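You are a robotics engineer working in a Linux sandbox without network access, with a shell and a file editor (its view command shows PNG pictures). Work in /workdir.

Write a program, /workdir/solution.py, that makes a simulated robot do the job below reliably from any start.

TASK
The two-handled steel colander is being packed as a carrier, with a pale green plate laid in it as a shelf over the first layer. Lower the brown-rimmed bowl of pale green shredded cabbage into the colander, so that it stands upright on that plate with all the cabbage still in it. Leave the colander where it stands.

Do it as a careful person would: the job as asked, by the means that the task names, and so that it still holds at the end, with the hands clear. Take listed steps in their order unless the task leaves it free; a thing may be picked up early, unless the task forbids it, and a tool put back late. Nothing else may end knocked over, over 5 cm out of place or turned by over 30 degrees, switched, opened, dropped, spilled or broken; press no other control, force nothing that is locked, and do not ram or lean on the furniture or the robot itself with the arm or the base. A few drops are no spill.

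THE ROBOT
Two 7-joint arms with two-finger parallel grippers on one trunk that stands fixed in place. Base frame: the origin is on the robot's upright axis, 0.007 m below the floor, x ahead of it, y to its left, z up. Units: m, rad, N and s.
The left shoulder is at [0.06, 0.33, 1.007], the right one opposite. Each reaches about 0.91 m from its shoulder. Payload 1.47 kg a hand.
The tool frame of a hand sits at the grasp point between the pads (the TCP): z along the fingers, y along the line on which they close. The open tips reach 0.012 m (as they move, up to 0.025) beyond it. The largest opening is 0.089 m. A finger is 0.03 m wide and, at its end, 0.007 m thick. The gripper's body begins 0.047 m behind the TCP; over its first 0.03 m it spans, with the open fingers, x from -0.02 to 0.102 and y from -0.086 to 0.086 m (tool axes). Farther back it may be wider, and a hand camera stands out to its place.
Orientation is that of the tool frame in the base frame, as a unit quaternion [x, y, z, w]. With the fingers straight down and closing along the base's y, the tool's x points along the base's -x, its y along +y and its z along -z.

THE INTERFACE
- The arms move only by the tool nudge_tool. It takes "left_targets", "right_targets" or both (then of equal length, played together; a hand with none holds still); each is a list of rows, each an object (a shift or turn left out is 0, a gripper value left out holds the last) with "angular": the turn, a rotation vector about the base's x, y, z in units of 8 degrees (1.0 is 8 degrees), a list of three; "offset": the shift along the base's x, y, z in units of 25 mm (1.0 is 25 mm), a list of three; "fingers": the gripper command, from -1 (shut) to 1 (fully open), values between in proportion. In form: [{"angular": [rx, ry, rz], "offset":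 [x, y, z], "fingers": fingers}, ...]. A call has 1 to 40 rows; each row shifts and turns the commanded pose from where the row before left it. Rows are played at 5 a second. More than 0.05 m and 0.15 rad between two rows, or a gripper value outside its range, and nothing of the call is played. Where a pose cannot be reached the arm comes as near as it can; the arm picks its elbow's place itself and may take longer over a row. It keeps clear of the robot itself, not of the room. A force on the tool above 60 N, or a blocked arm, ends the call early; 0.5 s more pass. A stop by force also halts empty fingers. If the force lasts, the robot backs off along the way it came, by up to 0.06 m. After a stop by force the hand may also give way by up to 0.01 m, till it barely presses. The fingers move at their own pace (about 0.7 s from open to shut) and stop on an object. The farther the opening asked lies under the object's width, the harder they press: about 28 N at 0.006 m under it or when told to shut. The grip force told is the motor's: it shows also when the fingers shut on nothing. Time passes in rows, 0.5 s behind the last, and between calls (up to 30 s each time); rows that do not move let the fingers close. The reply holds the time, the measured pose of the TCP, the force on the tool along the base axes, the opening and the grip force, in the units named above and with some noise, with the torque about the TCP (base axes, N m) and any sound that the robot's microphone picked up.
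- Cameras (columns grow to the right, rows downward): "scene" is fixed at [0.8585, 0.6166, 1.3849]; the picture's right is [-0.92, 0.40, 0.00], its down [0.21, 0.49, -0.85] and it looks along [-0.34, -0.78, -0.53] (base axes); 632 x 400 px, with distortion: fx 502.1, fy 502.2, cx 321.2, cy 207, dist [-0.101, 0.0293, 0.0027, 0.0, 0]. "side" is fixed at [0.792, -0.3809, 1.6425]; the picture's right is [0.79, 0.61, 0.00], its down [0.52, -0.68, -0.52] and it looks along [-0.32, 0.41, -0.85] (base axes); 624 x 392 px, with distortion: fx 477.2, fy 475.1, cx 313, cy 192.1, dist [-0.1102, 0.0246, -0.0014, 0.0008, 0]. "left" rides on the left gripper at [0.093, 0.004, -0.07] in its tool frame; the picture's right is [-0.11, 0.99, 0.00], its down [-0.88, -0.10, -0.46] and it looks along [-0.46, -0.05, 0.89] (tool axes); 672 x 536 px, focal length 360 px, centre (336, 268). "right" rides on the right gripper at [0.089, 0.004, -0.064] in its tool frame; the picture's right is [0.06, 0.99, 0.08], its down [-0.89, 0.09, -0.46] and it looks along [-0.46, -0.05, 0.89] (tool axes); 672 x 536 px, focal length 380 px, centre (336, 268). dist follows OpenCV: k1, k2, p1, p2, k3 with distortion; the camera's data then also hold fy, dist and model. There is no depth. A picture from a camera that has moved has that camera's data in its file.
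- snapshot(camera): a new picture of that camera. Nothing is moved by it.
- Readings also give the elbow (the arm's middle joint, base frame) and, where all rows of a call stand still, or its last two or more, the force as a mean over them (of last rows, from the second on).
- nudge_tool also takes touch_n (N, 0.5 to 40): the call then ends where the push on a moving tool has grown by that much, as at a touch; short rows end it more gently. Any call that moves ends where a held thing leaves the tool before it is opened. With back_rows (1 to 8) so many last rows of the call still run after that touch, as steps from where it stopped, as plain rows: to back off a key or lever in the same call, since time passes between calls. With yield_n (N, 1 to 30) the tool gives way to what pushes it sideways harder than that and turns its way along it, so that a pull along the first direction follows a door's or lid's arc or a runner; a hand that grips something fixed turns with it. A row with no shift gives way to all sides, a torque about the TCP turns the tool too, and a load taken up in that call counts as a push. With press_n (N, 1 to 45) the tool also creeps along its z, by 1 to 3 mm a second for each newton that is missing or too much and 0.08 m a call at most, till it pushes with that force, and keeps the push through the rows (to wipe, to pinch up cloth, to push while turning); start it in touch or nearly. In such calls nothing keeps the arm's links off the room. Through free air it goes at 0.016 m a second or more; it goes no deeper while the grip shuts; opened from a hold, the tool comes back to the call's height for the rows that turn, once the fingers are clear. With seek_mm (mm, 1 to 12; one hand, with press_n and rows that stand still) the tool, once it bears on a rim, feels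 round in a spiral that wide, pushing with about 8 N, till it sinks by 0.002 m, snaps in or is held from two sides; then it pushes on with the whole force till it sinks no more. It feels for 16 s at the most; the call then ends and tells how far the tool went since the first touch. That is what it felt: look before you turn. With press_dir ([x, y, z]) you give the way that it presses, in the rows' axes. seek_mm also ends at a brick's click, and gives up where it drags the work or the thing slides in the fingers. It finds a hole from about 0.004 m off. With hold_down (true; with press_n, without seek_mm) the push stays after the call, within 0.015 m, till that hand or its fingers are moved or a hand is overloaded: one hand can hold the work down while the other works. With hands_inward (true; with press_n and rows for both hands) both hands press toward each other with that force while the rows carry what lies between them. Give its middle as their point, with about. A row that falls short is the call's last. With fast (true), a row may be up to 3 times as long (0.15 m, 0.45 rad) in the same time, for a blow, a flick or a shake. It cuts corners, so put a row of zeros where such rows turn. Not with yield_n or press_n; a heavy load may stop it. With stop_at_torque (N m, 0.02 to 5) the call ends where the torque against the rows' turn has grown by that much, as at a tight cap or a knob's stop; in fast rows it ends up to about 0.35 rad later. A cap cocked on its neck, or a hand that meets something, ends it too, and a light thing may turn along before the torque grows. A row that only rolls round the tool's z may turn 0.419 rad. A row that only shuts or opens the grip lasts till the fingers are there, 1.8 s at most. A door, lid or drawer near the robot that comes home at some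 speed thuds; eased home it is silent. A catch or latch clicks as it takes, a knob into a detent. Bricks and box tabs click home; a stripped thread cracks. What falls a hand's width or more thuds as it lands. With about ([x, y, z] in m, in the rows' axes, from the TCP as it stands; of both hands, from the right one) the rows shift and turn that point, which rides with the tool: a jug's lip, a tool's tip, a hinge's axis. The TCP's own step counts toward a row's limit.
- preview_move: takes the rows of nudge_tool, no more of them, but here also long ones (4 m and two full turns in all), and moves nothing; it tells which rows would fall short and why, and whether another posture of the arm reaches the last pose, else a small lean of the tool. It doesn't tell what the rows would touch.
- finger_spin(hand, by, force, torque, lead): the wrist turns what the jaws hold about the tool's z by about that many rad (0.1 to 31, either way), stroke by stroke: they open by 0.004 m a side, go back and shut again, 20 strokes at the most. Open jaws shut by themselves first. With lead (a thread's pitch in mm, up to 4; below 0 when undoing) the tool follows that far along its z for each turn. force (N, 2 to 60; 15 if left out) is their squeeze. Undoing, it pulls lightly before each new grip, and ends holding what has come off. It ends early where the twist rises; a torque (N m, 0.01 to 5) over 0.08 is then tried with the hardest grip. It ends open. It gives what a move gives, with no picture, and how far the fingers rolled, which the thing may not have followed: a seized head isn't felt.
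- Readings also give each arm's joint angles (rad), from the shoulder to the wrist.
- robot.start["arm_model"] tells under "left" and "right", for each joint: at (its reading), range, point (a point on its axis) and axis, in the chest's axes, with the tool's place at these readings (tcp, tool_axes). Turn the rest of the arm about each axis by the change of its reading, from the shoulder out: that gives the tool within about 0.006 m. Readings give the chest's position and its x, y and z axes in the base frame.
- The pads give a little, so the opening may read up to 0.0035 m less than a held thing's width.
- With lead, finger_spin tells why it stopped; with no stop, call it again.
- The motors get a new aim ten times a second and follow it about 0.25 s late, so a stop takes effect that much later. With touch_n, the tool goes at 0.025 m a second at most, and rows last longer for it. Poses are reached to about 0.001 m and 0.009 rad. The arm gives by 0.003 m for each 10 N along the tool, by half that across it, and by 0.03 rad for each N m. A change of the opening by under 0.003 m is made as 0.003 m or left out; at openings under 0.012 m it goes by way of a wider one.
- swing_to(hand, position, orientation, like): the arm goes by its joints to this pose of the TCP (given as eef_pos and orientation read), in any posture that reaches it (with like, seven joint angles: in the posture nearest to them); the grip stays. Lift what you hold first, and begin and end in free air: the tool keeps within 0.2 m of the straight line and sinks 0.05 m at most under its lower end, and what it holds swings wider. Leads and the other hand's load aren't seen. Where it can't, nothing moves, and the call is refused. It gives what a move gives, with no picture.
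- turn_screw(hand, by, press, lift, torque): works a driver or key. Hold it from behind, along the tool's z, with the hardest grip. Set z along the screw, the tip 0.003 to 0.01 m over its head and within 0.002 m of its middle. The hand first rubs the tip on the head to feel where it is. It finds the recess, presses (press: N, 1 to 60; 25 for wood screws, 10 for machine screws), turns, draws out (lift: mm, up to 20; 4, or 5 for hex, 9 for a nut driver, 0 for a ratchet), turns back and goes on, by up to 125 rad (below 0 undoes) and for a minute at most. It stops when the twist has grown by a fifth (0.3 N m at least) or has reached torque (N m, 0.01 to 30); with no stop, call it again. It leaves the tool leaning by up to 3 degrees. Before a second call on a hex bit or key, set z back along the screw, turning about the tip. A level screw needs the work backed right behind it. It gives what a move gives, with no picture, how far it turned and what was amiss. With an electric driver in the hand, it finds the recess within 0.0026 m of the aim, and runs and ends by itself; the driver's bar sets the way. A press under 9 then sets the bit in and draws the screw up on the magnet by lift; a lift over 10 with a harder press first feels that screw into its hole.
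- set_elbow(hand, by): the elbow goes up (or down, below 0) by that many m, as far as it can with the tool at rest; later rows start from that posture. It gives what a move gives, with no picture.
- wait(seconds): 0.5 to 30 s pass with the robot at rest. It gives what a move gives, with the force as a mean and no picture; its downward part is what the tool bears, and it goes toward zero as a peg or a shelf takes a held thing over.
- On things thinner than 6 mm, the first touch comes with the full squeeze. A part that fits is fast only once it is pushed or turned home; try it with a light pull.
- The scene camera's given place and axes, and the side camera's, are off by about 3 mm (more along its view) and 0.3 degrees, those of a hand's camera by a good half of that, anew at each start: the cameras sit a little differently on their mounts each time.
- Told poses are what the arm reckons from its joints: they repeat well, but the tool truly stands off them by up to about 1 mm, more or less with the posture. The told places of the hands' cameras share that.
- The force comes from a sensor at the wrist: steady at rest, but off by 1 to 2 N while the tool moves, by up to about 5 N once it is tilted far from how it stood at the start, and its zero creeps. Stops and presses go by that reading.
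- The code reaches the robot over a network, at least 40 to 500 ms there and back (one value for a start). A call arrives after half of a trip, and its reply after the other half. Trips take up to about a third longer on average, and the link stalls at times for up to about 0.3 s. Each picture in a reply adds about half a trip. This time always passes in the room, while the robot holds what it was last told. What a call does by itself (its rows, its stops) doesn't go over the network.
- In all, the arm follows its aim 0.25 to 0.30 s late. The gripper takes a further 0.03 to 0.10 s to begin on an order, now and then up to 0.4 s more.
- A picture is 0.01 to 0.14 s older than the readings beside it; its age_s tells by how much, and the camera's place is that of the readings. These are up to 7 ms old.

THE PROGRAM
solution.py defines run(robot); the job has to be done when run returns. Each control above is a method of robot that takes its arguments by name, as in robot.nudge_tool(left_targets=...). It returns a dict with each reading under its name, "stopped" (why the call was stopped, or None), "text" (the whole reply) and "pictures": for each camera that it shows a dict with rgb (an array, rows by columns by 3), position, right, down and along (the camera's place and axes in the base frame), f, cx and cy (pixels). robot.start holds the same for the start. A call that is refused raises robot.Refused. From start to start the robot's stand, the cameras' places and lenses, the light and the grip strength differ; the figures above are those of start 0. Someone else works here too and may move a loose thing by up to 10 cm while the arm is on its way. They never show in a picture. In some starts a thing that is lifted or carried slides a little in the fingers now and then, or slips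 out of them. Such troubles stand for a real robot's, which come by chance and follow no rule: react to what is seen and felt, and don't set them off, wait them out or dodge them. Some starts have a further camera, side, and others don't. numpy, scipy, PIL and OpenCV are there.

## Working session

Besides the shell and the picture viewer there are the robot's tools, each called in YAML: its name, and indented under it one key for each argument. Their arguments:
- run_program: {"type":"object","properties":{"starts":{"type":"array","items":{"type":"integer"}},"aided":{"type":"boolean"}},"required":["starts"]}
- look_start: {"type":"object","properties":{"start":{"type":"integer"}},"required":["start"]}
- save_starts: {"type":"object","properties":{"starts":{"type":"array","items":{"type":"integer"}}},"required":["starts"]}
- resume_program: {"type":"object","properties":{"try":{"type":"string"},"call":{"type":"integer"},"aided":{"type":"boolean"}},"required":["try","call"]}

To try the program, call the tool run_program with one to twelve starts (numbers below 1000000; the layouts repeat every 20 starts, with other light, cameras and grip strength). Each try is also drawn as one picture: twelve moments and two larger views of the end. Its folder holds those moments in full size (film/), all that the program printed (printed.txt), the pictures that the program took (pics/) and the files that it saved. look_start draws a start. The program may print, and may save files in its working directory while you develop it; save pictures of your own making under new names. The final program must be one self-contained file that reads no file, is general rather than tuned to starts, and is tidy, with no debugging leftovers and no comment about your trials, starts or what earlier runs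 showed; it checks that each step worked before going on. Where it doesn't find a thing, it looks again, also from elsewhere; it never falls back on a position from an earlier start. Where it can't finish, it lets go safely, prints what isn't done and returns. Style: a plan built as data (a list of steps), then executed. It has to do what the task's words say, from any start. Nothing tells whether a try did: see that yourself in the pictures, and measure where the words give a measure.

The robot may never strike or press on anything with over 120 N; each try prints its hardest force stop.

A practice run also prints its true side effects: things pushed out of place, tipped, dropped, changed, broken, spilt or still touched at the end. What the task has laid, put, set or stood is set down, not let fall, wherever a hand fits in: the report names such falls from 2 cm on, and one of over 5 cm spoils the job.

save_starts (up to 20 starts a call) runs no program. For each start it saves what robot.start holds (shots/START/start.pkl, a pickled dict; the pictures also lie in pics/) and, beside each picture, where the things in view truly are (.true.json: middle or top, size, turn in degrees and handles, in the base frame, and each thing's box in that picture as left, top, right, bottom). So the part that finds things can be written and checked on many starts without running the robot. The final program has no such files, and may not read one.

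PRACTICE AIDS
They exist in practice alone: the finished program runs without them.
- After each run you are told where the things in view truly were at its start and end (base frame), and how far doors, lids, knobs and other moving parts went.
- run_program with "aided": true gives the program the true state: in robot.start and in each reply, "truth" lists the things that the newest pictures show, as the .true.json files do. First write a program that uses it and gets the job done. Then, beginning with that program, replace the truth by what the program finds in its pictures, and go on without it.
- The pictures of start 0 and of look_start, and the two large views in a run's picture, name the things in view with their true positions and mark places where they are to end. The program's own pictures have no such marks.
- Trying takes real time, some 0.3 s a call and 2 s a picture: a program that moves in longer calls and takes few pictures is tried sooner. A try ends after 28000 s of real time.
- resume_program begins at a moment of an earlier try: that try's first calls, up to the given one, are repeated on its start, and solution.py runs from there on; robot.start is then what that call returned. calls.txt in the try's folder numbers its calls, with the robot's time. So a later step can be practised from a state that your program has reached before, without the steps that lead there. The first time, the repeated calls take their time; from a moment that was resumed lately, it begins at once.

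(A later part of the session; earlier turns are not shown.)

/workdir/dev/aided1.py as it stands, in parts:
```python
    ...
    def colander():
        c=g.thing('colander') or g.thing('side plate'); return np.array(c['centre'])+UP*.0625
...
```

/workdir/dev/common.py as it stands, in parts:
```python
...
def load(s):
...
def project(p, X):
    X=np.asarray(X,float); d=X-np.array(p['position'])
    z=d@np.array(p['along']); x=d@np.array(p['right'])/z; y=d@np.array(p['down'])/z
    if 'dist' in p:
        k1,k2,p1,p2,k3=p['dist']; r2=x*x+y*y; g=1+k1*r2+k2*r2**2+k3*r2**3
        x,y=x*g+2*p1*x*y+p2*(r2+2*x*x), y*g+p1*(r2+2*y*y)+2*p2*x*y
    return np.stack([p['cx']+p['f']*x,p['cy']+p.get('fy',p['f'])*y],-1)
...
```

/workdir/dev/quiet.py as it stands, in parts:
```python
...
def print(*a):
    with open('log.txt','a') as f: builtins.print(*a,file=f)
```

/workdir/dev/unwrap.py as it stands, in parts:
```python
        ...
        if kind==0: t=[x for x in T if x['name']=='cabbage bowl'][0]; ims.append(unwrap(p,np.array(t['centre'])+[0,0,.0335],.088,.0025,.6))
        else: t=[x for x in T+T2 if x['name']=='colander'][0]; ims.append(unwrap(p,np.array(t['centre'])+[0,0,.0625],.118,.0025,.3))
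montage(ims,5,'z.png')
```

View /workdir/dev/z.png

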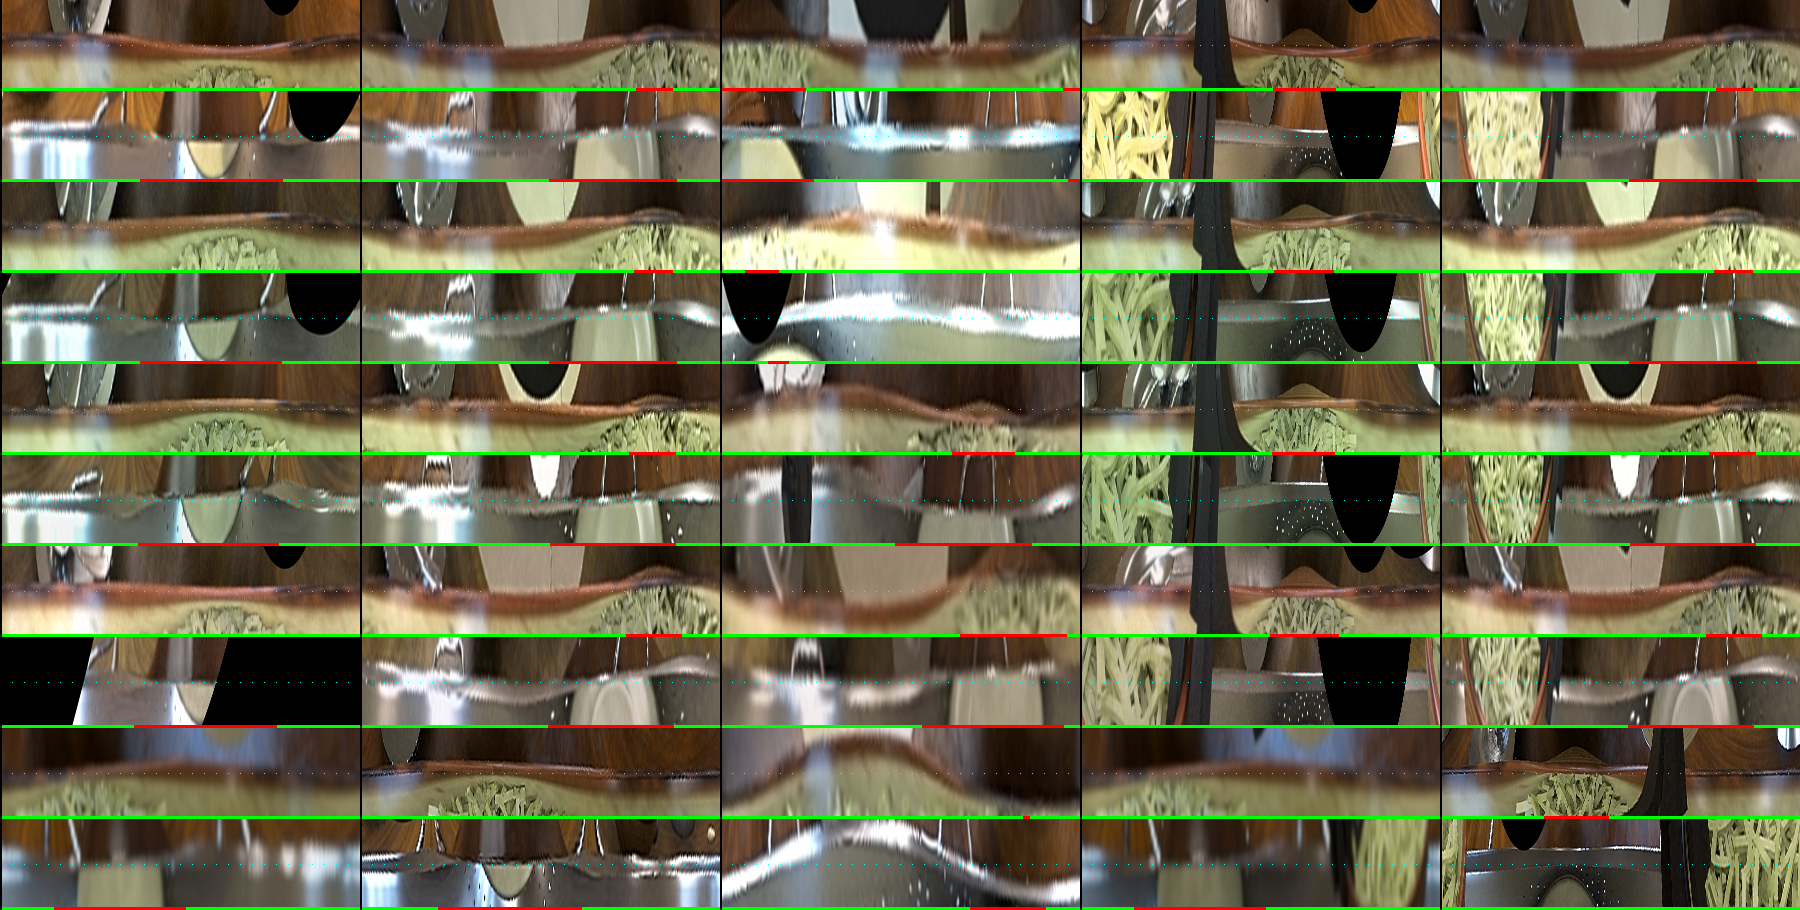

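```bash
cd /workdir/dev; cat > p0_head.py <<'E'
"""Stand the bowl of cabbage on the plate in the colander.

One hand pinches the bowl by its rim and carries it; the other holds its camera over the work.
Both vessels are found by fitting their round rims in all the cameras' pictures.
"""
from dataclasses import dataclass

import cv2
import numpy as np
from scipy.spatial.transform import Rotation as Rot

UP = np.array([0.0, 0.0, 1.0])
HANDS = ("left", "right")


def unit(v):
    return v / np.linalg.norm(v, axis=-1, keepdims=True)


def wrap(angle):
    return (angle + np.pi) % (2 * np.pi) - np.pi


def heading(angle):
    return np.stack([np.cos(angle), np.sin(angle), np.zeros_like(angle)], -1)


def around(count):
    return np.linspace(0, 2 * np.pi, count, endpoint=False)


def apart(a, b):
    """The level distance between two points."""
    return float(np.linalg.norm((a - b)[:2]))


def frame(z, y):
    """The rotation with this z axis whose y axis lies nearest to the given one."""
    y = unit(y - z * (y @ z))
    return Rot.from_matrix(np.stack([np.cross(y, z), y, z], 1))

E
cat > p1_see.py <<'E'

# ---------------------------------------------------------------- seeing

@dataclass(frozen=True)
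class Vessel:
    """The nominal shape of a round vessel. Its place is that of the middle of its rim."""
    name: str
    radius: float
    height: float
    lip: float          # radius of the rim's rounded edge
    inner: tuple        # radius and depth of the rim's inner border
    slope: float        # of the wall under the rim, from the upright


BOWL = Vessel("bowl of cabbage", 0.088, 0.067, 0.0025, (0.0795, 0.007), np.radians(36))
COLANDER = Vessel("colander", 0.118, 0.125, 0.002, (0.110, 0.002), np.radians(15))

SEARCH_AREA = ((0.05, 1.15), (-0.6, 0.6))
TABLE_HEIGHTS = np.arange(0.715, 0.81, 0.015)
CELL = 0.003
LEAST_MATCH = 0.3


class View:
    """A picture with its camera's geometry, in colours that don't depend on the exposure."""

    def __init__(self, name, picture, blockers):
        self.name, self.picture, self.blockers = name, picture, blockers
        self.position = np.array(picture["position"], float)
        self.axes = np.array([picture["right"], picture["down"], picture["along"]], float)
        self.focal = picture["f"]
        red, green, blue = cv2.split(np.log(np.asarray(picture["rgb"], np.float32) + 20))
        self.colours = cv2.merge([(red + green + blue) / 3, 3 * (green - red), 1.5 * (green - blue)])
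        self.edge_maps = {}

    def project(self, points):
        """The pixels of these points, and which of them lie in the picture."""
        local = (points - self.position) @ self.axes.T
        depth = np.maximum(local[..., 2], 1e-3)
        x, y = np.clip(local[..., 0] / depth, -2, 2), np.clip(local[..., 1] / depth, -2, 2)
        k1, k2, p1, p2, k3 = self.picture.get("dist", np.zeros(5))
        r2 = x * x + y * y
        gain = 1 + r2 * (k1 + r2 * (k2 + r2 * k3))
        u = self.picture["cx"] + self.focal * (x * gain + 2 * p1 * x * y + p2 * (r2 + 2 * x * x))
        v = self.picture["cy"] + self.picture.get("fy", self.focal) * (
            y * gain + p1 * (r2 + 2 * y * y) + 2 * p2 * x * y)
        rows, columns = self.colours.shape[:2]
        inside = (r2 < 3) & (u > 2) & (u < columns - 3) & (v > 2) & (v < rows - 3)
        return np.stack([u, v], -1).astype(np.float32), inside

    def shows(self, points):
        """Which points lie in the picture and behind none of the blocking spheres."""
        rays = points - self.position
        lengths = np.linalg.norm(rays, axis=1, keepdims=True)
        centres = self.blockers[:, :3] - self.position
        along = (rays / lengths) @ centres.T
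        miss = (centres ** 2).sum(1) - along ** 2
        hidden = (along > 0) & (along < lengths + 0.01) & (miss < self.blockers[:, 3] ** 2)
        return self.project(points)[1] & ~hidden.any(1)

    def pixel_size(self, point):
        return max(0.03, (point - self.position) @ self.axes[2]) / self.focal

    def edges(self, blur):
        level = int(np.clip(round(2 * np.log2(blur)), 0, 6))
        if level not in self.edge_maps:
            self.edge_maps[level] = edge_map(self.colours, 2 ** (level / 2))
        return self.edge_maps[level]


def sample(image, pixels):
    return cv2.remap(image, pixels, None, cv2.INTER_LINEAR, borderMode=cv2.BORDER_REPLICATE)


def edge_map(colours, blur):
    """Per pixel, scaled to peak near 1: any edge's doubled direction, and the way to pale green."""
    smooth = cv2.GaussianBlur(colours, (0, 0), blur)
    dx = cv2.Sobel(smooth, -1, 1, 0, scale=blur / 8)
    dy = cv2.Sobel(smooth, -1, 0, 1, scale=blur / 8)
    window = np.ones((2 * int(round(1.3 * blur)) + 1,) * 2, np.uint8)
    xx, yy, xy = (dx * dx).sum(2), (dy * dy).sum(2), (dx * dy).sum(2)
    peak = cv2.dilate(xx + yy, window) + 0.03 ** 2
    px, py = dx[..., 0] + dx[..., 1], dy[..., 0] + dy[..., 1]
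    pale = px * px + py * py
    gain = np.sqrt(pale) / (cv2.dilate(pale, window) + 0.06 ** 2)
    return cv2.merge([(xx - yy) / peak, 2 * xy / peak, px * gain, py * gain])


def cabbage_map(colours):
    """From 0 to 1, how far each cell of a plan view is yellow-green and finely broken up."""
    light = colours[..., 0]
    grain = np.abs(cv2.GaussianBlur(light, (0, 0), 0.6) - cv2.medianBlur(light, 5))
    rough = cv2.GaussianBlur(np.clip(grain / 0.04, 0, 1), (0, 0), 3)
    tint = cv2.GaussianBlur(colours, (0, 0), 3)
    return (np.clip((rough - 0.25) / 0.3, 0, 1) * np.clip((tint[..., 1] + 0.45) / 0.25, 0, 1)
            * np.clip((tint[..., 2] - 0.03) / 0.15, 0, 1))


def plan_view(view, grid):
    """The picture's colours laid on a level grid, and which cells it covers."""
    pixels, inside = view.project(grid)
    blur = max(0.3, 0.3 * CELL * view.focal / max(0.15, view.position[2] - grid[0, 0, 2] + 0.1))
    return sample(cv2.GaussianBlur(view.colours, (0, 0), blur), pixels), inside


def level_grid(xs, ys, height):
    x, y = np.meshgrid(np.arange(*xs, CELL), np.arange(*ys, CELL))
    return np.stack([x, y, np.full_like(x, height)], -1)


def rim_votes(view, vessel, grid):
    """For each cell of a level grid, how much the picture looks like the vessel's rim round it."""
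    colours, inside = plan_view(view, grid)
    edges = edge_map(colours, 1.2) * inside[..., None]
    steps = np.arange(-int(vessel.radius / CELL) - 4, int(vessel.radius / CELL) + 5) * CELL
    x, y = np.meshgrid(steps, steps)
    radius, angle = np.hypot(x, y), np.arctan2(y, x)

    def gather(image, weights, wave=1.0):
        kernel = (weights * wave / weights.sum()).astype(np.float32)
        return cv2.filter2D(np.ascontiguousarray(image), -1, kernel, borderType=cv2.BORDER_CONSTANT)

    if vessel is COLANDER:
        ring = np.exp(-0.5 * ((radius - vessel.radius) / 0.0025) ** 2)
        votes = gather(edges[..., 0], ring, np.cos(2 * angle)) + gather(edges[..., 1], ring, np.sin(2 * angle))
        return np.maximum(votes - 0.1, 0)
    ring = np.exp(-0.5 * ((radius - vessel.radius + 0.005) / 0.0025) ** 2)
    votes = -gather(edges[..., 2], ring, np.cos(angle)) - gather(edges[..., 3], ring, np.sin(angle))
    return np.maximum(votes, 0) * gather(cabbage_map(colours) * inside, radius < 0.65 * vessel.radius)


def candidates(views, vessel, area, heights):
    """The likeliest places of the vessel's rim, best first."""
    grids = np.array([level_grid(*area, height) for height in heights])
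    slack = np.ones((3, 3), np.uint8)
    votes = np.array([sum(cv2.blur(cv2.dilate(rim_votes(view, vessel, grid), slack), (3, 3)) for view in views)
                      for grid in grids])
    for _ in range(3):
        best = grids[np.unravel_index(votes.argmax(), votes.shape)]
        yield best
        votes[np.linalg.norm((grids - best)[..., :2], axis=-1) < 0.03] = -1


def rim_match(view, vessel, centres, axes, blur):
    """For many poses of a rim, how well the picture's edges agree at each place round it."""
    angles = around(72)
    first = unit(np.cross([0.0, 1.0, 0.0], axes))[:, None]
    second = np.cross(axes[:, None], first)
    outward = first * np.cos(angles)[:, None] + second * np.sin(angles)[:, None]
    tangent = second * np.cos(angles)[:, None] - first * np.sin(angles)[:, None]
    centres, axes = centres[:, None], axes[:, None]
    core = centres + outward * (vessel.radius - vessel.lip) - axes * vessel.lip
    rays = core - view.position
    across = unit(np.cross(rays, tangent))
    border = centres + outward * vessel.inner[0] - axes * vessel.inner[1]
    inset = np.minimum(((border - core) * across).sum(-1, keepdims=True), -vessel.lip)
    outer_pixels, inside = view.project(core + across * vessel.lip)
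    run = view.project(core + across * vessel.lip + tangent * 1e-3)[0] - outer_pixels
    run /= np.linalg.norm(run, axis=-1, keepdims=True) + 1e-9
    nx, ny = -run[..., 1], run[..., 0]
    outer = sample(view.edges(blur), outer_pixels)
    inner = sample(view.edges(blur), view.project(core + across * inset)[0])
    outline = outer[..., 0] * (nx * nx - ny * ny) + outer[..., 1] * 2 * nx * ny
    if vessel is BOWL:
        return (0.5 * outline - 0.5 * (inner[..., 2] * nx + inner[..., 3] * ny)) * inside
    wall = outward * np.cos(vessel.slope) - axes * np.sin(vessel.slope)
    share = np.where((rays * wall).sum(-1) < 0, 0.5, 0.15)
    return ((1 - share) * outline + share * (inner[..., 0] * (nx * nx - ny * ny) + inner[..., 1] * 2 * nx * ny)) * inside


@dataclass
class Sighting:
    """A rim of the nominal size as one picture shows it."""
    view: View
    centre: np.ndarray
    axis: np.ndarray
    match: float
    shown: float


def fit_rim(view, vessel, poses, spread, reach):
    """Narrow down on the rim's best pose; poses turns rows of parameters into centres and axes."""
    random = np.random.default_rng(0)
    mean, scatter = np.zeros(len(spread)), np.diag(np.square(spread))
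    for stage in range(8):
        (centre,), (axis,) = poses(mean[None])
        first = unit(np.cross([0.0, 1.0, 0.0], axis))
        rim = heading(around(72)) @ np.array([first, np.cross(axis, first), axis])
        shown = view.shows(centre + vessel.radius * rim)
        if shown.mean() < 0.3:
            return None
        trials = random.multivariate_normal(mean, scatter, 400 if stage == 0 else 160)
        blur = max(reach * 0.6 ** stage, 0.0007) / view.pixel_size(centre)
        scores = rim_match(view, vessel, *poses(trials), blur)[:, shown].mean(1)
        best = trials[np.argsort(scores)[-16:]]
        mean, scatter = best.mean(0), 1.3 * np.cov(best.T) + 0.08 * scatter
    centres, axes = poses(mean[None])
    match = rim_match(view, vessel, centres, axes, 1.4 * blur)[0, shown].mean()
    return Sighting(view, centres[0], axes[0], match, shown.mean()) if match > LEAST_MATCH else None


def sight_level(view, vessel, guess):
    """Fit a level rim near the guess."""
    def poses(shifts):
        return guess + shifts, np.tile(UP, (len(shifts), 1))
    return fit_rim(view, vessel, poses, [0.005] * 3, 0.003)


def fuse(sightings, vessel):
    """The place and relative size of a rim from those sightings that agree, and these sightings."""
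    sightings = list(sightings)
    while True:
        rows, values = [[0, 0, 0, 1 / 0.015]], [1 / 0.015]
        for sighting in sightings:
            view = sighting.view
            ray = sighting.centre - view.position
            distance, along = np.linalg.norm(ray), np.outer(unit(ray), unit(ray))
            mounting = np.hypot(0.003, 0.005 * distance) * (0.55 if view.name in HANDS else 1.0)
            ranging = distance * (0.005 + 0.4 * view.pixel_size(sighting.centre) / vessel.radius)
            weight = (np.eye(3) - along) / mounting + along / np.hypot(1.5 * mounting, ranging / sighting.shown ** 2)
            weight *= min(1.0, sighting.shown / 0.7)
            rows.extend(weight @ np.c_[np.eye(3), -ray])
            values.extend(weight @ view.position)
        solution = np.linalg.lstsq(np.array(rows), np.array(values), rcond=None)[0]
        misfit = np.linalg.norm((np.array(rows) @ solution - values)[1:].reshape(-1, 3), axis=1)
        if misfit.max() < 4 or len(sightings) == 1:
            return solution[:3], solution[3], sightings
        del sightings[int(np.argmax(misfit / [s.match * s.shown for s in sightings]))]


def cabbage_share(view, centre):
    """How much of what shows inside a rim at this place looks like shredded cabbage."""
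    grid = level_grid(centre[0] + np.array([-0.075, 0.075]), centre[1] + np.array([-0.075, 0.075]), centre[2] - 0.01)
    middle = np.linalg.norm((grid - centre)[..., :2], axis=-1) < 0.5 * BOWL.radius
    shown = view.shows(grid[middle])
    return cabbage_map(plan_view(view, grid)[0])[middle][shown].sum() / max(shown.sum(), 1)

E
cat > p2_arm.py <<'E'

# ---------------------------------------------------------------- the arms

class Arm:
    """The kinematics and the rough bulk of one arm."""

    def __init__(self, start, hand):
        model = start["arm_model"][hand]
        chest, axes = np.array(start["chest position"]), np.array(start["chest axes"])
        self.home = np.array(model["at"])
        self.points = chest + np.array(model["point"]) @ axes
        self.axes = np.array(model["axis"]) @ axes
        self.tcp = chest + np.array(model["tcp"]) @ axes
        self.tool = Rot.from_quat(start[hand + "_orientation"])

    def forward(self, joints):
        """The tool's place and rotation, and each joint's point and axis."""
        turns = Rot.from_rotvec(self.axes * (joints - self.home)[:, None]).as_matrix()
        turn, shift, points, axes = np.eye(3), np.zeros(3), [], []
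        for own, point, axis in zip(turns, self.points, self.axes):
            points.append(turn @ point + shift)
            axes.append(turn @ axis)
            turn = turn @ own
            shift = points[-1] - turn @ point
        return turn @ self.tcp + shift, Rot.from_matrix(turn) * self.tool, np.array(points), np.array(axes)

    def solve(self, position, rotation):
        """Joint angles for this pose with the elbow straight up, or None."""
        bearing = np.arctan2(*(position - self.points[0])[1::-1])
        joints = np.array([bearing * np.sign(self.axes[0, 2]), 0.2, 0.0, 1.8, 0.0, 1.3, 0.0])
        free, aim = [0, 1, 3, 4, 5], rotation.apply(UP)
        for _ in range(25):
            tcp, tool, points, axes = self.forward(joints)
            along = tool.apply(UP)
            error = np.r_[position - tcp, 0.3 * (aim - along)]
            if np.linalg.norm(error) < 1e-3:
                joints[6] = wrap((rotation * tool.inv()).as_rotvec() @ axes[6])
                return joints
            jacobian = np.hstack([np.cross(axes, tcp - points), 0.3 * np.cross(axes, along)])[free].T
            step = np.linalg.solve(jacobian.T @ jacobian + 1e-4 * np.eye(5), jacobian.T @ error)
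            joints[free] += step / max(1.0, np.abs(step).max() / 0.3)
        return None

    def bulk(self, joints):
        """Spheres (x, y, z, radius) that fill the arm from its foot to the gripper's body."""
        tcp, tool, points, _ = self.forward(np.array(joints))
        chain = [points[0] - 0.25 * UP, points[0], points[3], points[5], points[6], tcp - tool.apply(0.09 * UP)]
        links = np.vstack([np.linspace(a, b, 5) for a, b in zip(chain, chain[1:])])
        return np.vstack([spheres(links, 0.055), spheres(tcp + tool.apply([[0.085, 0, -0.075]]), 0.035)])


def spheres(centres, radius):
    return np.c_[centres, np.full(len(centres), radius)]


def finger_bulk(position, rotation, gap):
    """Spheres that fill the fingers at this opening."""
    back = 0.013 * (gap / OPEN) ** 2
    parts = [(x, side * (gap / 2 + y), z - back, radius)
             for side in (-1, 1) for x in (-0.009, 0.0, 0.009)
             for y, z, radius in ((0.003, 0.018, 0.008), (0.005, 0.006, 0.009), (0.006, -0.008, 0.01),
                                  (0.014, -0.024, 0.014), (0.028, -0.042, 0.02))]
    parts = np.array(parts)
    return np.c_[position + rotation.apply(parts[:, :3]), parts[:, 3]]


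def bowl_bulk(centre):
    return np.vstack([spheres(centre + 0.066 * heading(around(16)) - 0.012 * UP, 0.025),
                      spheres([centre - 0.018 * UP], 0.058)])

OPEN=0.089
E
cat > data.py <<'E'
from common import load, pickle, glob, np, montage, crop, cv2
import lib
from lib import *
def blockers(arms,st,name,held=None):
    b=[arms[h].bulk(st[h+'_joint angles']) for h in HANDS if h!=name]
    b+=[finger_bulk(np.array(st[h+'_eef_pos']),Rot.from_quat(st[h+'_orientation']),st[h+'_finger_gap']) for h in HANDS]
    if held is not None: b.append(bowl_bulk(held))
    return np.vstack(b)
def start_case(s):
    st,T=load(s); arms={h:Arm(st,h) for h in HANDS}
    views={n:View(n,p,blockers(arms,st,n)) for n,p in st['pictures'].items()}
    B=np.array(T['cabbage bowl'][0]['centre'])+UP*.0335
    C=np.array((T.get('colander') or T['side plate'])[0]['centre'])+UP*.0625
    return views,B,C,T['colander'][0]['yaw'] if 'colander' in T else None
def run_case(d,tag):
    st0,_=load(0); arms={h:Arm(st0,h) for h in HANDS}; views={}; things={}
    for f in glob.glob(f'{d}/[abj]_*.pkl'):
        things.update({t['name']:t for t in pickle.load(open(f,'rb'))[1]})
    fs=[(f.split('_')[-1][:-4],pickle.load(open(f,'rb'))) for f in sorted(glob.glob(f'{d}/{tag}_*.pkl'))]
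    for n,(p,T,st) in fs: things.update({t['name']:t for t in T})
    B=np.array(things['cabbage bowl']['centre'])+UP*.0335; C=np.array(things['colander']['centre'])+UP*.0625
    for n,(p,T,st) in fs: views[n]=View(n,p,blockers(arms,st,n,B if tag in 'fgh' else None))
    return views,B,C,things['colander']['yaw'],st,things
E
cat p0_head.py p1_see.py p2_arm.py > lib.py
cat > t1.py <<'E'
from data import *
import time,sys
from multiprocessing import Pool
cv2.setNumThreads(1)
def one(s):
    V,B,C,yaw=start_case(s); out=f'{s:3d}'; bad=False; t=time.time()
    for ves,X in((BOWL,B),(COLANDER,C)):
        for names in (('scene','left','right'),('scene',)):
            vs=[V[n] for n in names]
            cs=list(candidates(vs,ves,SEARCH_AREA,TABLE_HEIGHTS+ves.height))
            e=(cs[0]-X)*1e3; out+=' %s'%np.round(e).astype(int); bad|=np.linalg.norm(e)>(15 if len(names)>1 else 50)
    return bad,out+' %.1fs'%(time.time()-t)
if __name__=='__main__':
    for i,(bad,o) in enumerate(Pool(2).map(one,range(60))):
        if bad or i<3: print(o)
E
OMP_NUM_THREADS=1 python3 t1.py
```

```text
  0 [ 0  2 -8] [-15 -16 -22] [-6  6  9] [ -9 -15 -21] 2.6s
  1 [ 1 -1 -5] [-29 -19 -35] [ 4 -2 -5] [ 7  7 10] 2.4s
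  2 [-2 -1 -7] [-11  -7 -21] [ 4 -3 -5] [-17 -18 -50] 2.4s
  7 [  1   4 -18] [ -8  25 -34] [ 5  1 -3] [  2 -23  12] 2.4s
  8 [-3  1 -5] [-21  25 -35] [-12  -6  12] [ -3 -12  27] 2.5s
  9 [ 0 -1 -9] [-36  -4 -39] [ 5  5 -8] [-25   2 -38] 2.4s
 14 [  1  -3 -16] [-11   3 -32] [ 4 -3  0] [  7 -15  15] 2.4s
 16 [ -3  -5 -16] [-21 -14 -32] [-1  2 -1] [-22 -13 -46] 2.3s
 21 [  4  -1 -21] [ -8 -16 -35] [ 4  1 -5] [ -8  -2 -20] 2.2s
 23 [  4   4 -22] [  7   4 -22] [ 5  4 -6] [-4 -5  9] 2.3s
 25 [-40 -23 -36] [-40 -23 -36] [ 5 -1 -5] [-28 -13 -35] 2.3s
 26 [  8 -16 -27] [  8 -19 -27] [-5  0  5] [ 25 -18 -25] 2.3s
 31 [ 1 -4 -5] [-17  17 -35] [ 5 -6 -3] [-22  12 -48] 2.3s
 32 [ -4 -20 -21] [ -4 -20 -21] [ 3 -4 -6] [ 9 23  9] 2.3s
 33 [ -1  -3 -15] [-22 -12 -31] [2 0 0] [-10  -6 -30] 2.3s
 34 [  1  -9 -16] [ -2 -18 -16] [1 0 0] [  1 -12 -15] 2.3s
 36 [  0   1 -16] [-30  13 -46] [ 2 -1 -1] [ 2  2 -1] 2.2s
 38 [ 3 -1 -7] [-15 -13 -37] [11  2 -5] [-13 -13 -50] 2.2s
 47 [-2  4 -4] [ -2  43 -34] [ 4  3 -3] [  1  30 -33] 2.2s
 50 [-2  2 -9] [-32  -1 -39] [-6  7  8] [-3 13 -7] 2.2s
 53 [  4   0 -15] [-11 -15 -45] [9 4 1] [  0  -8 -44] 2.2s
 54 [ 1  0 -2] [-38 -12 -32] [4 0 0] [-26  -9 -30] 2.2s
 56 [-3  1 -2] [-24  -8 -32] [ 2 -1 -1] [-19  -7 -46] 2.2s
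 57 [ 5  0 -9] [-16  -9 -39] [-3 -2  8] [-21 -17 -52] 2.2s
```

```bash
cd /workdir/dev; python3 - <<'E'
s=open('p1_see.py').read()
s=s.replace("radius - vessel.radius + 0.005) / 0.0025","radius - vessel.radius + 0.007) / 0.0025")
s=s.replace('''    def poses(shifts):
        return guess + shifts, np.tile(UP, (len(shifts), 1))
    return fit_rim(view, vessel, poses, [0.005] * 3, 0.003)
''','''    ray = guess - view.position
    to_base = frame(unit(ray), view.axes[1])

    def poses(shifts):
        return guess + to_base.apply(shifts), np.tile(UP, (len(shifts), 1))
    return fit_rim(view, vessel, poses, [0.004, 0.004, 0.004 + 0.012 * np.linalg.norm(ray)], 0.003)
''')
open('p1_see.py','w').write(s)
E
cat p0_head.py p1_see.py p2_arm.py > lib.py
cat > t2.py <<'E'
from data import *
import time,sys
from multiprocessing import Pool
cv2.setNumThreads(1); lib.LEAST_MATCH=-1
def one(key):
    V,B,C=(start_case(key[1]) if key[0]=='s' else run_case(key[1],key[0]))[:3]; out=[]
    for ves,X in((BOWL,B),(COLANDER,C)):
        if ves is BOWL and key[0] in 'fgh': continue
        S=[]
        for n,v in V.items():
            s=sight_level(v,ves,X+np.random.default_rng(1).normal(0,.002,3))
            if s is None: continue
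            d=np.linalg.norm(X-v.position); ray=(X-v.position)/d; e=s.centre-X
            out.append((key,ves.name,n,d,np.linalg.norm(e-ray*(e@ray))*1e3,e@ray/d*100,s.match,s.shown,cabbage_share(v,s.centre),e*1e3))
            if s.match>.3: S.append(s)
        S=[s for s in S if s.view.name!='side']
        if S: c,sz,k=fuse(S,ves); out.append((key,ves.name,'F',0,apart(c,X)*1e3,(sz-1)*100,len(k),len(S),0,(c-X)*1e3))
    return out
if __name__=='__main__':
    keys=[('s',s) for s in range(60)]+[(t,d) for d in sorted(glob.glob('../runs/00[56]_*')) if not d.endswith(('t9','t14','t16')) for t in 'bcdfghj']
    R=sum(Pool(2).map(one,keys),[]); pickle.dump(R,open('t2.pkl','wb'))
    np.set_printoptions(precision=2,suppress=True,linewidth=200)
    for ves in(BOWL,COLANDER):
      print(ves.name)
      for tag in 'sbcdfghj':
        for nm,f in (('fixed',lambda r:r[2] in('scene','side')),('far',lambda r:r[2] in HANDS and r[3]>.33),('near',lambda r:r[2] in HANDS and r[3]<=.33),('FUSED',lambda r:r[2]=='F')):
            r=[x for x in R if x[0][0]==tag and x[1]==ves.name and f(x)]
            if not r: continue
            a=np.array([x[4:9] for x in r]); e=np.array([x[9] for x in r])
            print(f' {tag} {nm:5s} n{len(r):3d} lat {a[:,0].mean():.1f}/{a[:,0].max():.1f} rng% {a[:,1].mean():.1f}±{a[:,1].std():.1f}/{abs(a[:,1]).max():.1f} z {e[:,2].mean():.1f}±{e[:,2].std():.1f} match',np.percentile(a[:,2],[0,10,50]),'shown %.2f'%a[:,3].min(),'cab',np.percentile(a[:,4],[0,10,100]))
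E
time OMP_NUM_THREADS=1 python3 t2.py
```

```text
bowl of cabbage
 s fixed n120 lat 3.9/11.6 rng% -0.6±0.9/3.0 z 4.5±5.8 match [0.54 0.59 0.65] shown 0.82 cab [0.33 0.78 1.  ]
 s far   n 85 lat 2.7/10.0 rng% -0.5±1.7/6.7 z 1.7±5.5 match [0.47 0.52 0.58] shown 0.32 cab [0.84 1.   1.  ]
 s near  n 25 lat 2.9/5.4 rng% -1.1±0.8/2.4 z 2.3±2.7 match [0.52 0.55 0.58] shown 0.36 cab [1. 1. 1.]
 s FUSED n 60 lat 2.6/9.1 rng% 0.7±0.6/2.0 z -0.5±2.3 match [1. 2. 3.] shown 1.00 cab [0. 0. 0.]
 b fixed n 11 lat 4.3/11.4 rng% -0.7±0.9/2.1 z 5.1±6.5 match [0.56 0.59 0.67] shown 0.83 cab [0.39 0.83 1.  ]
 b far   n 11 lat 2.8/6.6 rng% -1.7±0.4/2.2 z 6.0±2.3 match [0.6  0.62 0.63] shown 0.83 cab [1. 1. 1.]
 b near  n 11 lat 1.9/4.6 rng% -1.1±0.6/1.9 z 1.8±1.3 match [0.51 0.58 0.59] shown 1.00 cab [1. 1. 1.]
 b FUSED n 11 lat 2.1/4.1 rng% 1.1±0.6/1.8 z -0.7±2.2 match [3. 3. 3.] shown 3.00 cab [0. 0. 0.]
 c far   n 11 lat 2.9/6.5 rng% -1.6±0.4/2.3 z 5.8±2.2 match [0.6  0.62 0.64] shown 0.79 cab [1. 1. 1.]
 c near  n 11 lat 1.9/3.8 rng% -1.1±1.1/2.9 z 0.7±1.5 match [0.49 0.49 0.51] shown 0.86 cab [0.97 1.   1.  ]
 c FUSED n 11 lat 2.3/3.2 rng% 1.1±0.5/2.2 z -0.6±2.0 match [2. 2. 2.] shown 2.00 cab [0. 0. 0.]
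 d far   n 11 lat 2.8/6.8 rng% -1.7±0.3/2.2 z 5.9±1.7 match [0.59 0.61 0.63] shown 0.68 cab [1. 1. 1.]
 d near  n 11 lat 2.5/5.2 rng% -0.6±1.9/4.0 z 0.2±1.6 match [0.46 0.46 0.48] shown 0.57 cab [0.96 0.97 1.  ]
 d FUSED n 11 lat 2.4/3.5 rng% 0.9±0.7/2.0 z -0.4±2.0 match [2. 2. 2.] shown 2.00 cab [0. 0. 0.]
 j fixed n 11 lat 3.9/10.9 rng% -1.2±0.3/1.9 z 8.7±4.2 match [0.66 0.66 0.72] shown 0.46 cab [0.62 0.74 1.  ]
 j far   n 11 lat 3.4/5.7 rng% -1.6±0.5/2.8 z 5.7±2.5 match [0.66 0.67 0.7 ] shown 1.00 cab [0.57 0.6  1.  ]
 j near  n 11 lat 2.1/4.1 rng% -1.0±0.7/2.0 z 2.0±1.9 match [0.62 0.63 0.65] shown 1.00 cab [1. 1. 1.]
 j FUSED n 11 lat 2.1/4.9 rng% 1.0±0.4/1.6 z 0.2±2.2 match [3. 3. 3.] shown 3.00 cab [0. 0. 0.]
colander
 s fixed n120 lat 4.2/10.6 rng% -1.0±1.9/5.2 z 6.5±14.8 match [0.48 0.54 0.64] shown 0.54 cab [0.   0.01 0.43]
 s far   n 96 lat 4.3/12.0 rng% -1.1±1.5/6.0 z 4.4±4.6 match [0.37 0.48 0.55] shown 0.32 cab [0.  0.  0.8]
 s FUSED n 60 lat 4.2/12.7 rng% 0.8±0.6/2.0 z 1.5±2.6 match [2. 2. 3.] shown 2.00 cab [0. 0. 0.]
 b fixed n 11 lat 4.2/10.3 rng% -1.0±2.0/5.2 z 7.9±14.8 match [0.57 0.58 0.66] shown 0.40 cab [0.01 0.01 0.22]
 b far   n 21 lat 3.2/6.2 rng% -1.1±1.4/3.5 z 4.7±4.6 match [0.16 0.46 0.54] shown 0.35 cab [0.   0.   0.27]
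 b FUSED n 11 lat 3.6/7.7 rng% 0.7±1.0/2.2 z 1.7±1.6 match [2. 2. 3.] shown 2.00 cab [0. 0. 0.]
 c far   n 16 lat 3.8/7.0 rng% -0.0±3.1/6.6 z 4.9±5.0 match [0.3  0.38 0.56] shown 0.32 cab [0.   0.   0.29]
 c FUSED n 11 lat 6.7/12.1 rng% 0.6±0.7/1.7 z 4.4±3.7 match [1. 1. 1.] shown 1.00 cab [0. 0. 0.]
 d far   n 12 lat 3.6/6.2 rng% -1.5±1.3/3.5 z 6.8±4.1 match [0.54 0.54 0.58] shown 0.33 cab [0.04 0.06 0.26]
 d FUSED n 11 lat 9.1/17.5 rng% 0.1±0.2/0.8 z 7.1±3.8 match [1. 1. 1.] shown 1.00 cab [0. 0. 0.]
 f far   n 16 lat 3.8/6.4 rng% -1.3±1.3/3.5 z 5.4±4.2 match [0.54 0.55 0.59] shown 0.31 cab [0.   0.   0.27]
 f FUSED n 11 lat 6.8/13.5 rng% 0.4±0.5/1.4 z 4.8±2.9 match [1. 1. 1.] shown 1.00 cab [0. 0. 0.]
 g fixed n 11 lat 4.1/10.5 rng% -1.0±0.9/2.4 z 7.7±7.6 match [0.46 0.5  0.58] shown 0.39 cab [0.  0.  0.4]
 g far   n 11 lat 3.6/6.1 rng% -1.7±0.7/3.4 z 6.8±2.9 match [0.46 0.49 0.52] shown 0.61 cab [0.12 0.16 0.39]
 g near  n  9 lat 1.6/3.1 rng% -1.8±0.9/3.5 z 2.8±1.4 match [0.35 0.42 0.55] shown 0.31 cab [0.   0.   0.15]
 g FUSED n 11 lat 2.6/7.3 rng% 0.5±0.2/0.8 z 1.9±2.4 match [2. 2. 3.] shown 2.00 cab [0. 0. 0.]
 h far   n 11 lat 3.4/5.1 rng% -1.8±0.8/3.6 z 7.0±4.0 match [0.48 0.49 0.52] shown 0.47 cab [0. 0. 1.]
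 h near  n  2 lat 0.5/0.6 rng% -1.4±0.8/2.2 z 1.4±0.6 match [0.55 0.56 0.56] shown 0.36 cab [0. 0. 0.]
 h FUSED n 11 lat 7.7/10.1 rng% 0.1±0.2/0.5 z 5.6±3.2 match [1. 1. 1.] shown 1.00 cab [0. 0. 0.]
 j fixed n 11 lat 3.8/10.3 rng% -1.1±1.8/3.2 z 6.6±14.2 match [0.53 0.55 0.62] shown 0.40 cab [0.59 0.78 1.  ]
 j far   n 11 lat 3.4/6.1 rng% -2.0±0.7/3.6 z 7.8±3.3 match [0.55 0.56 0.57] shown 1.00 cab [0.57 0.61 1.  ]
 j near  n 11 lat 1.9/3.9 rng% -1.7±1.8/3.6 z 3.4±4.1 match [0.54 0.6  0.68] shown 0.69 cab [1. 1. 1.]
 j FUSED n 11 lat 2.2/4.8 rng% 1.0±0.7/1.6 z 1.4±2.0 match [3. 3. 3.] shown 3.00 cab [0. 0. 0.]
real	0m27.498s
user	0m51.222s
sys	0m2.016s
```

```bash
cd /workdir/dev; python3 - <<'E'
s=open('p1_see.py').read()
a=s.index("    outline = outer[..., 0]"); b=s.index("@dataclass\nclass Sighting")
s=s[:a]+'''
    def edge(found):
        return found[..., 0] * (nx * nx - ny * ny) + found[..., 1] * 2 * nx * ny

    def paler_inside(found):
        return -(found[..., 2] * nx + found[..., 3] * ny)

    if vessel is BOWL:
        return inside * (edge(outer) + paler_inside(inner)) / 2
    wall = outward * np.cos(vessel.slope) - axes * np.sin(vessel.slope)
    near_side = (rays * wall).sum(-1) < 0
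    outline = (1-P[0]) * edge(outer) + P[0] * np.maximum(paler_inside(outer), 0)
    return inside * np.where(near_side, (outline + edge(inner)) / 2, (1-P[1]) * outline + P[1] * edge(inner))
P=[.3,.25]

'''+s[b:]
open('p1_see.py','w').write(s)
E
cat p0_head.py p1_see.py p2_arm.py > lib.py
cat > t3.py <<'E'
from data import *
from multiprocessing import Pool
cv2.setNumThreads(1); lib.LEAST_MATCH=-1
CF=[('b',.088,.0025,(.0795,.007),None),('b',.088,.0025,(.081,.006),None),('b',.0885,.0022,(.081,.006),None),('b',.0885,.002,(.0805,.0075),None),
('c',.118,.002,(.110,.002),[.3,.25]),('c',.1188,.002,(.112,.002),[.3,.25]),('c',.1188,.0015,(.112,.002),[.5,.25]),('c',.1188,.0015,(.112,.002),[.5,.4]),('c',.1188,.0015,(.112,.002),[0,.25]),('c',.1192,.002,(.1125,.003),[.5,.25]),('c',.1192,.0025,(.1135,.003),[.5,.25])]
def one(key):
    V,B,C=(start_case(key[1]) if key[0]=='s' else run_case(key[1],key[0]))[:3]; out=[]
    for i,(k,r,l,inn,P) in enumerate(CF):
        ves,X=(BOWL,B) if k=='b' else (COLANDER,C)
        if ves is BOWL and key[0] in 'fgh': continue
        for a,v in (('radius',r),('lip',l),('inner',inn)): object.__setattr__(ves,a,v)
        if P: lib.P[:]=P
        for n,v in V.items():
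            s=sight_level(v,ves,X+np.random.default_rng(1).normal(0,.002,3))
            if s is None or s.shown<.4: continue
            d=np.linalg.norm(X-v.position); ray=(X-v.position)/d; e=s.centre-X
            out.append((i,0 if n not in HANDS else 1 if d>.33 else 2,np.linalg.norm(e-ray*(e@ray))*1e3,e@ray/d*100,s.match,(e-ray*(e@ray))[2]*1e3))
    return out
if __name__=='__main__':
    keys=[('s',s) for s in range(60)]+[(t,d) for d in sorted(glob.glob('../runs/00[56]_*')) if not d.endswith(('t9','t14','t16')) for t in 'bcgj']
    R=np.array(sum(Pool(2).map(one,keys),[]))
    for i,c in enumerate(CF):
        print(c)
        print('    ',' | '.join('lat %.1f z %.1f rng %.1f±%.1f/%.1f m %.2f'%(a[:,2].mean(),a[:,5].mean(),np.median(a[:,3]),a[:,3].std(),abs(a[:,3]).max(),a[:,4].mean()) for a in [R[(R[:,0]==i)&(R[:,1]==k)] for k in range(3)]))
E
time OMP_NUM_THREADS=1 python3 t3.py
```

```text
('b', 0.088, 0.0025, (0.0795, 0.007), None)
     lat 3.9 z 0.4 rng -0.8±0.9/3.0 m 0.65 | lat 2.8 z -0.2 rng -1.2±1.2/5.9 m 0.61 | lat 2.3 z -0.4 rng -1.2±0.8/2.9 m 0.59
('b', 0.088, 0.0025, (0.081, 0.006), None)
     lat 3.9 z 0.2 rng 0.6±0.9/2.1 m 0.68 | lat 2.6 z -0.3 rng -0.3±0.9/3.0 m 0.74 | lat 2.2 z -0.4 rng -0.5±0.7/1.9 m 0.76
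('b', 0.0885, 0.0022, (0.081, 0.006), None)
     lat 3.9 z 0.1 rng 0.7±0.7/2.2 m 0.69 | lat 2.6 z -0.3 rng 0.0±0.8/3.4 m 0.72 | lat 2.3 z -0.5 rng -0.1±0.7/1.6 m 0.75
('b', 0.0885, 0.002, (0.0805, 0.0075), None)
     lat 3.9 z 0.5 rng 0.4±0.6/1.6 m 0.68 | lat 2.6 z 0.0 rng -0.5±0.8/3.4 m 0.67 | lat 2.3 z -0.4 rng -0.3±0.8/1.7 m 0.66
('c', 0.118, 0.002, (0.11, 0.002), [0.3, 0.25])
     lat 4.1 z 0.4 rng -1.8±0.5/3.1 m 0.62 | lat 3.9 z 1.4 rng -1.5±1.2/5.2 m 0.51 | lat 1.8 z 0.1 rng -1.7±1.6/3.5 m 0.61
('c', 0.1188, 0.002, (0.112, 0.002), [0.3, 0.25])
     lat 4.2 z 0.4 rng -0.8±0.6/2.3 m 0.62 | lat 3.8 z 1.3 rng -1.0±1.1/4.1 m 0.53 | lat 1.9 z 0.3 rng -1.5±0.9/3.1 m 0.61
('c', 0.1188, 0.0015, (0.112, 0.002), [0.5, 0.25])
     lat 4.1 z 0.2 rng -0.9±0.6/2.5 m 0.62 | lat 3.6 z 1.0 rng -1.0±0.9/3.0 m 0.54 | lat 1.8 z 0.1 rng -1.5±0.9/3.1 m 0.61
('c', 0.1188, 0.0015, (0.112, 0.002), [0.5, 0.4])
     lat 4.2 z 0.0 rng -0.7±0.6/2.4 m 0.62 | lat 3.6 z 0.9 rng -1.0±0.9/3.0 m 0.51 | lat 1.9 z -0.2 rng -1.1±0.7/2.2 m 0.59
('c', 0.1188, 0.0015, (0.112, 0.002), [0, 0.25])
     lat 4.2 z 0.1 rng -0.8±1.1/5.5 m 0.64 | lat 3.7 z 1.0 rng -1.0±0.9/4.8 m 0.56 | lat 1.7 z -0.1 rng -1.5±1.4/3.2 m 0.64
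('c', 0.1192, 0.002, (0.1125, 0.003), [0.5, 0.25])
     lat 4.2 z 0.4 rng -0.5±0.6/2.1 m 0.63 | lat 3.8 z 1.2 rng -0.6±1.0/4.8 m 0.56 | lat 1.9 z 0.2 rng -1.0±0.8/2.4 m 0.65
('c', 0.1192, 0.0025, (0.1135, 0.003), [0.5, 0.25])
     lat 4.3 z 0.7 rng -0.3±0.6/2.5 m 0.60 | lat 4.0 z 1.6 rng -0.4±1.2/5.9 m 0.55 | lat 2.1 z 0.6 rng -0.8±0.9/2.7 m 0.59
real	1m7.231s
user	2m7.601s
sys	0m2.253s
```

```bash
cd /workdir/dev; python3 - <<'E'
s=open('p1_see.py').read()
s=s.replace("0.088, 0.067, 0.0025, (0.0795, 0.007)","0.0885, 0.067, 0.0022, (0.081, 0.006)").replace("0.118, 0.125, 0.002, (0.110, 0.002)","0.12, 0.125, 0.0017, (0.113, 0.0028)")
s=s.replace("(1-P[0]) * edge(outer) + P[0] * np.maximum(paler_inside(outer), 0)","(edge(outer) + np.maximum(paler_inside(outer), 0)) / 2")
s=s.replace("""    near_side = (rays * wall).sum(-1) < 0
""","""    share = np.where((rays * wall).sum(-1) < 0, 0.5, 0.35)
""")
s=s.replace("""np.where(near_side, (outline + edge(inner)) / 2, (1-P[1]) * outline + P[1] * edge(inner))
P=[.3,.25]
""","""((1 - share) * outline + share * edge(inner))

""")
s=s.replace('''def fuse(sightings, vessel):
    """The place and relative size of a rim from those sightings that agree, and these sightings."""
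''','''@dataclass
class Found:
    """A level rim as all the pictures that agree show it."""
    centre: np.ndarray
    size: float         # as a share of the nominal size
    sightings: list


def fuse(sightings, vessel, before):
    """Weigh sightings by their cameras' errors; an earlier find steadies the height and size."""
''')
s=s.replace('''[1 / 0.015]
        for sighting''','''[1 / 0.015]
        if before:
            rows = [[0, 0, 0, 1 / 0.008], [0, 0, 1 / 0.003, 0]]
            values = [before.size / 0.008, before.centre[2] / 0.003]
        priors = len(rows)
        for sighting''').replace("values)[1:].reshape","values)[priors:].reshape").replace("return solution[:3], solution[3], sightings","return Found(solution[:3], solution[3], sightings)")
s+='''
def locate(views, vessel, before=None):
    """Find the vessel anywhere in reach, or within a short slide of where it was before."""
    area, heights = SEARCH_AREA, TABLE_HEIGHTS + vessel.height
    if before:
        area, heights = before.centre[:2, None] + [-0.27, 0.27], before.centre[2:]
    for guess in candidates(views, vessel, area, heights):
        best = {}
        for _ in range(2):
            for view in views:
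                known = best.get(view.name)
                if known is None or known.match < GOOD_MATCH:
                    sighting = sight_level(view, vessel, guess)
                    if sighting and (known is None or sighting.match > known.match):
                        best[view.name] = sighting
            if not best:
                break
            found = fuse(best.values(), vessel, before)
            guess = found.centre
        if best and is_convincing(found, vessel):
            return found
    return None


def is_convincing(found, vessel):
    evidence = sum((s.match - LEAST_MATCH) * s.shown for s in found.sightings)
    if evidence < 0.15 or abs(found.size - 1) > 0.06:
        return False
    if vessel is COLANDER:
        return TABLE_HEIGHTS[0] - 0.01 < found.centre[2] - vessel.height < TABLE_HEIGHTS[-1] + 0.01
    return max(cabbage_share(s.view, s.centre) for s in found.sightings) > 0.55


def handle_bearing(colander):
    """The direction of the line through the colander's two wire handles."""
    corners = np.array([[0.123, -0.036], [0.141, -0.033], [0.148, -0.025], [0.148, 0.025],
                        [0.141, 0.033], [0.123, 0.036]])
    pieces = list(zip(corners[::2], corners[1::2], (4, 10, 4)))
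    wire = np.vstack([np.linspace(a, b, count) for a, b, count in pieces]) @ [1, 1j]
    runs = np.vstack([np.tile(unit(b - a), (count, 1)) for a, b, count in pieces]) @ [1, 1j]
    bearings = around(120)
    turns = np.exp(1j * bearings)[:, None]
    votes = np.zeros(len(bearings))
    for sighting in colander.sightings:
        view, responses = sighting.view, []
        edges = view.edges(0.001 / view.pixel_size(sighting.centre))
        for aside in np.linspace(-0.004, 0.004, 7):
            flat = np.array([(wire + runs * (1j * aside + ahead)) * turns for ahead in (0, 0.001)])
            points = sighting.centre + np.stack([flat.real, flat.imag, np.full(flat.shape, -0.004)], -1)
            (pixels, further), (inside, _) = view.project(points)
            angle = np.angle((further - pixels) @ [1, 1j])
            found = sample(edges, pixels)
            responses.append(-(found[..., 0] * np.cos(2 * angle) + found[..., 1] * np.sin(2 * angle)) * inside)
        votes += np.mean(responses, axis=(0, 2))
    return bearings[np.argmax(votes[:60] + votes[60:])]

'''
s=s.replace("LEAST_MATCH = 0.3\n","LEAST_MATCH = 0.33\nGOOD_MATCH = 0.6\n")
open('p1_see.py','w').write(s)
E
cat p0_head.py p1_see.py p2_arm.py > lib.py
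cat > t4.py <<'E'
from data import *
from multiprocessing import Pool
import sys
cv2.setNumThreads(1)
real=lib.is_convincing
def one(s):
    V,B,C,yaw=start_case(s); out=[]
    for names in (('scene','left','right'),('side',)):
      for ves,X in((BOWL,B),(COLANDER,C)):
        def spy(f,v):
            ev=sum((s.match-LEAST_MATCH)*s.shown for s in f.sightings); true=apart(f.centre,X)<.04
            hb=np.degrees(wrap(2*(handle_bearing(f)-np.radians(yaw)))/2) if true and v is COLANDER and yaw is not None else 0
            out.append((s,len(names),v is BOWL,true,real(f,v),ev,f.size,max(cabbage_share(s.view,s.centre) for s in f.sightings),hb,*((f.centre-X)*1e3))); return False
        lib.is_convincing=spy
        locate([V[n] for n in names],ves)
    return out
if __name__=='__main__':
    R=np.array(sum(Pool(2).map(one,range(int(sys.argv[1]),int(sys.argv[2]))),[]),float); np.set_printoptions(precision=2,suppress=True,linewidth=200)
    for n in (3,1):
      for b in (1,0):
        r=R[(R[:,1]==n)&(R[:,2]==b)]; t=r[r[:,3]==1]; f=r[r[:,3]==0]
        print(n,'bowl' if b else 'col','true',len(t),'acc',t[:,4].sum(),'ev',np.percentile(t[:,5],[0,10,50]),'cab',np.percentile(t[:,7],[0,10]),'hb',np.sort(abs(t[:,8]))[-3:],'err',t[:,9:].mean(0),t[:,9:].std(0),abs(t[:,9:]).max(0))
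        print('   false',len(f),'acc',f[:,4].sum(),'ev',np.sort(f[:,5])[-3:],'cab',np.sort(f[:,7])[-3:]); print(f[f[:,4]==1][:6])
E
time OMP_NUM_THREADS=1 python3 t4.py 0 60
```

```text
3 bowl true 176 acc 176.0 ev [0.25 0.62 0.89] cab [0.94 1.  ] hb [0. 0. 0.] err [ 0.71 -1.8  -1.85] [2.2  2.64 2.64] [18.47 15.26 12.22]
   false 2 acc 1.0 ev [0.08 0.4 ] cab [0.57 0.61]
[[ 58.     3.     1.     0.     1.     0.4    1.01   0.61   0.   220.7  479.05  -5.26]]
3 col true 174 acc 174.0 ev [0.22 0.38 0.52] cab [0.04 0.12] hb [2. 2. 2.] err [ 1.49 -1.22  0.67] [3.65 2.85 2.52] [13.42 10.3   7.08]
   false 0 acc 0.0 ev [] cab []
[]
1 bowl true 178 acc 175.0 ev [0.26 0.29 0.34] cab [0.48 0.75] hb [0. 0. 0.] err [-4.94 -1.87 -5.15] [6.63 5.15 6.65] [25.16 17.81 25.88]
   false 2 acc 0.0 ev [0.15 0.35] cab [0.36 0.72]
[]
1 col true 155 acc 152.0 ev [0.14 0.21 0.29] cab [0.   0.02] hb [3. 3. 3.] err [-0.49 -1.66 -0.14] [3.79 3.68 3.93] [12.23 13.2  14.62]
   false 0 acc 0.0 ev [] cab []
[]
real	1m48.710s
user	3m17.357s
sys	0m4.852s
```

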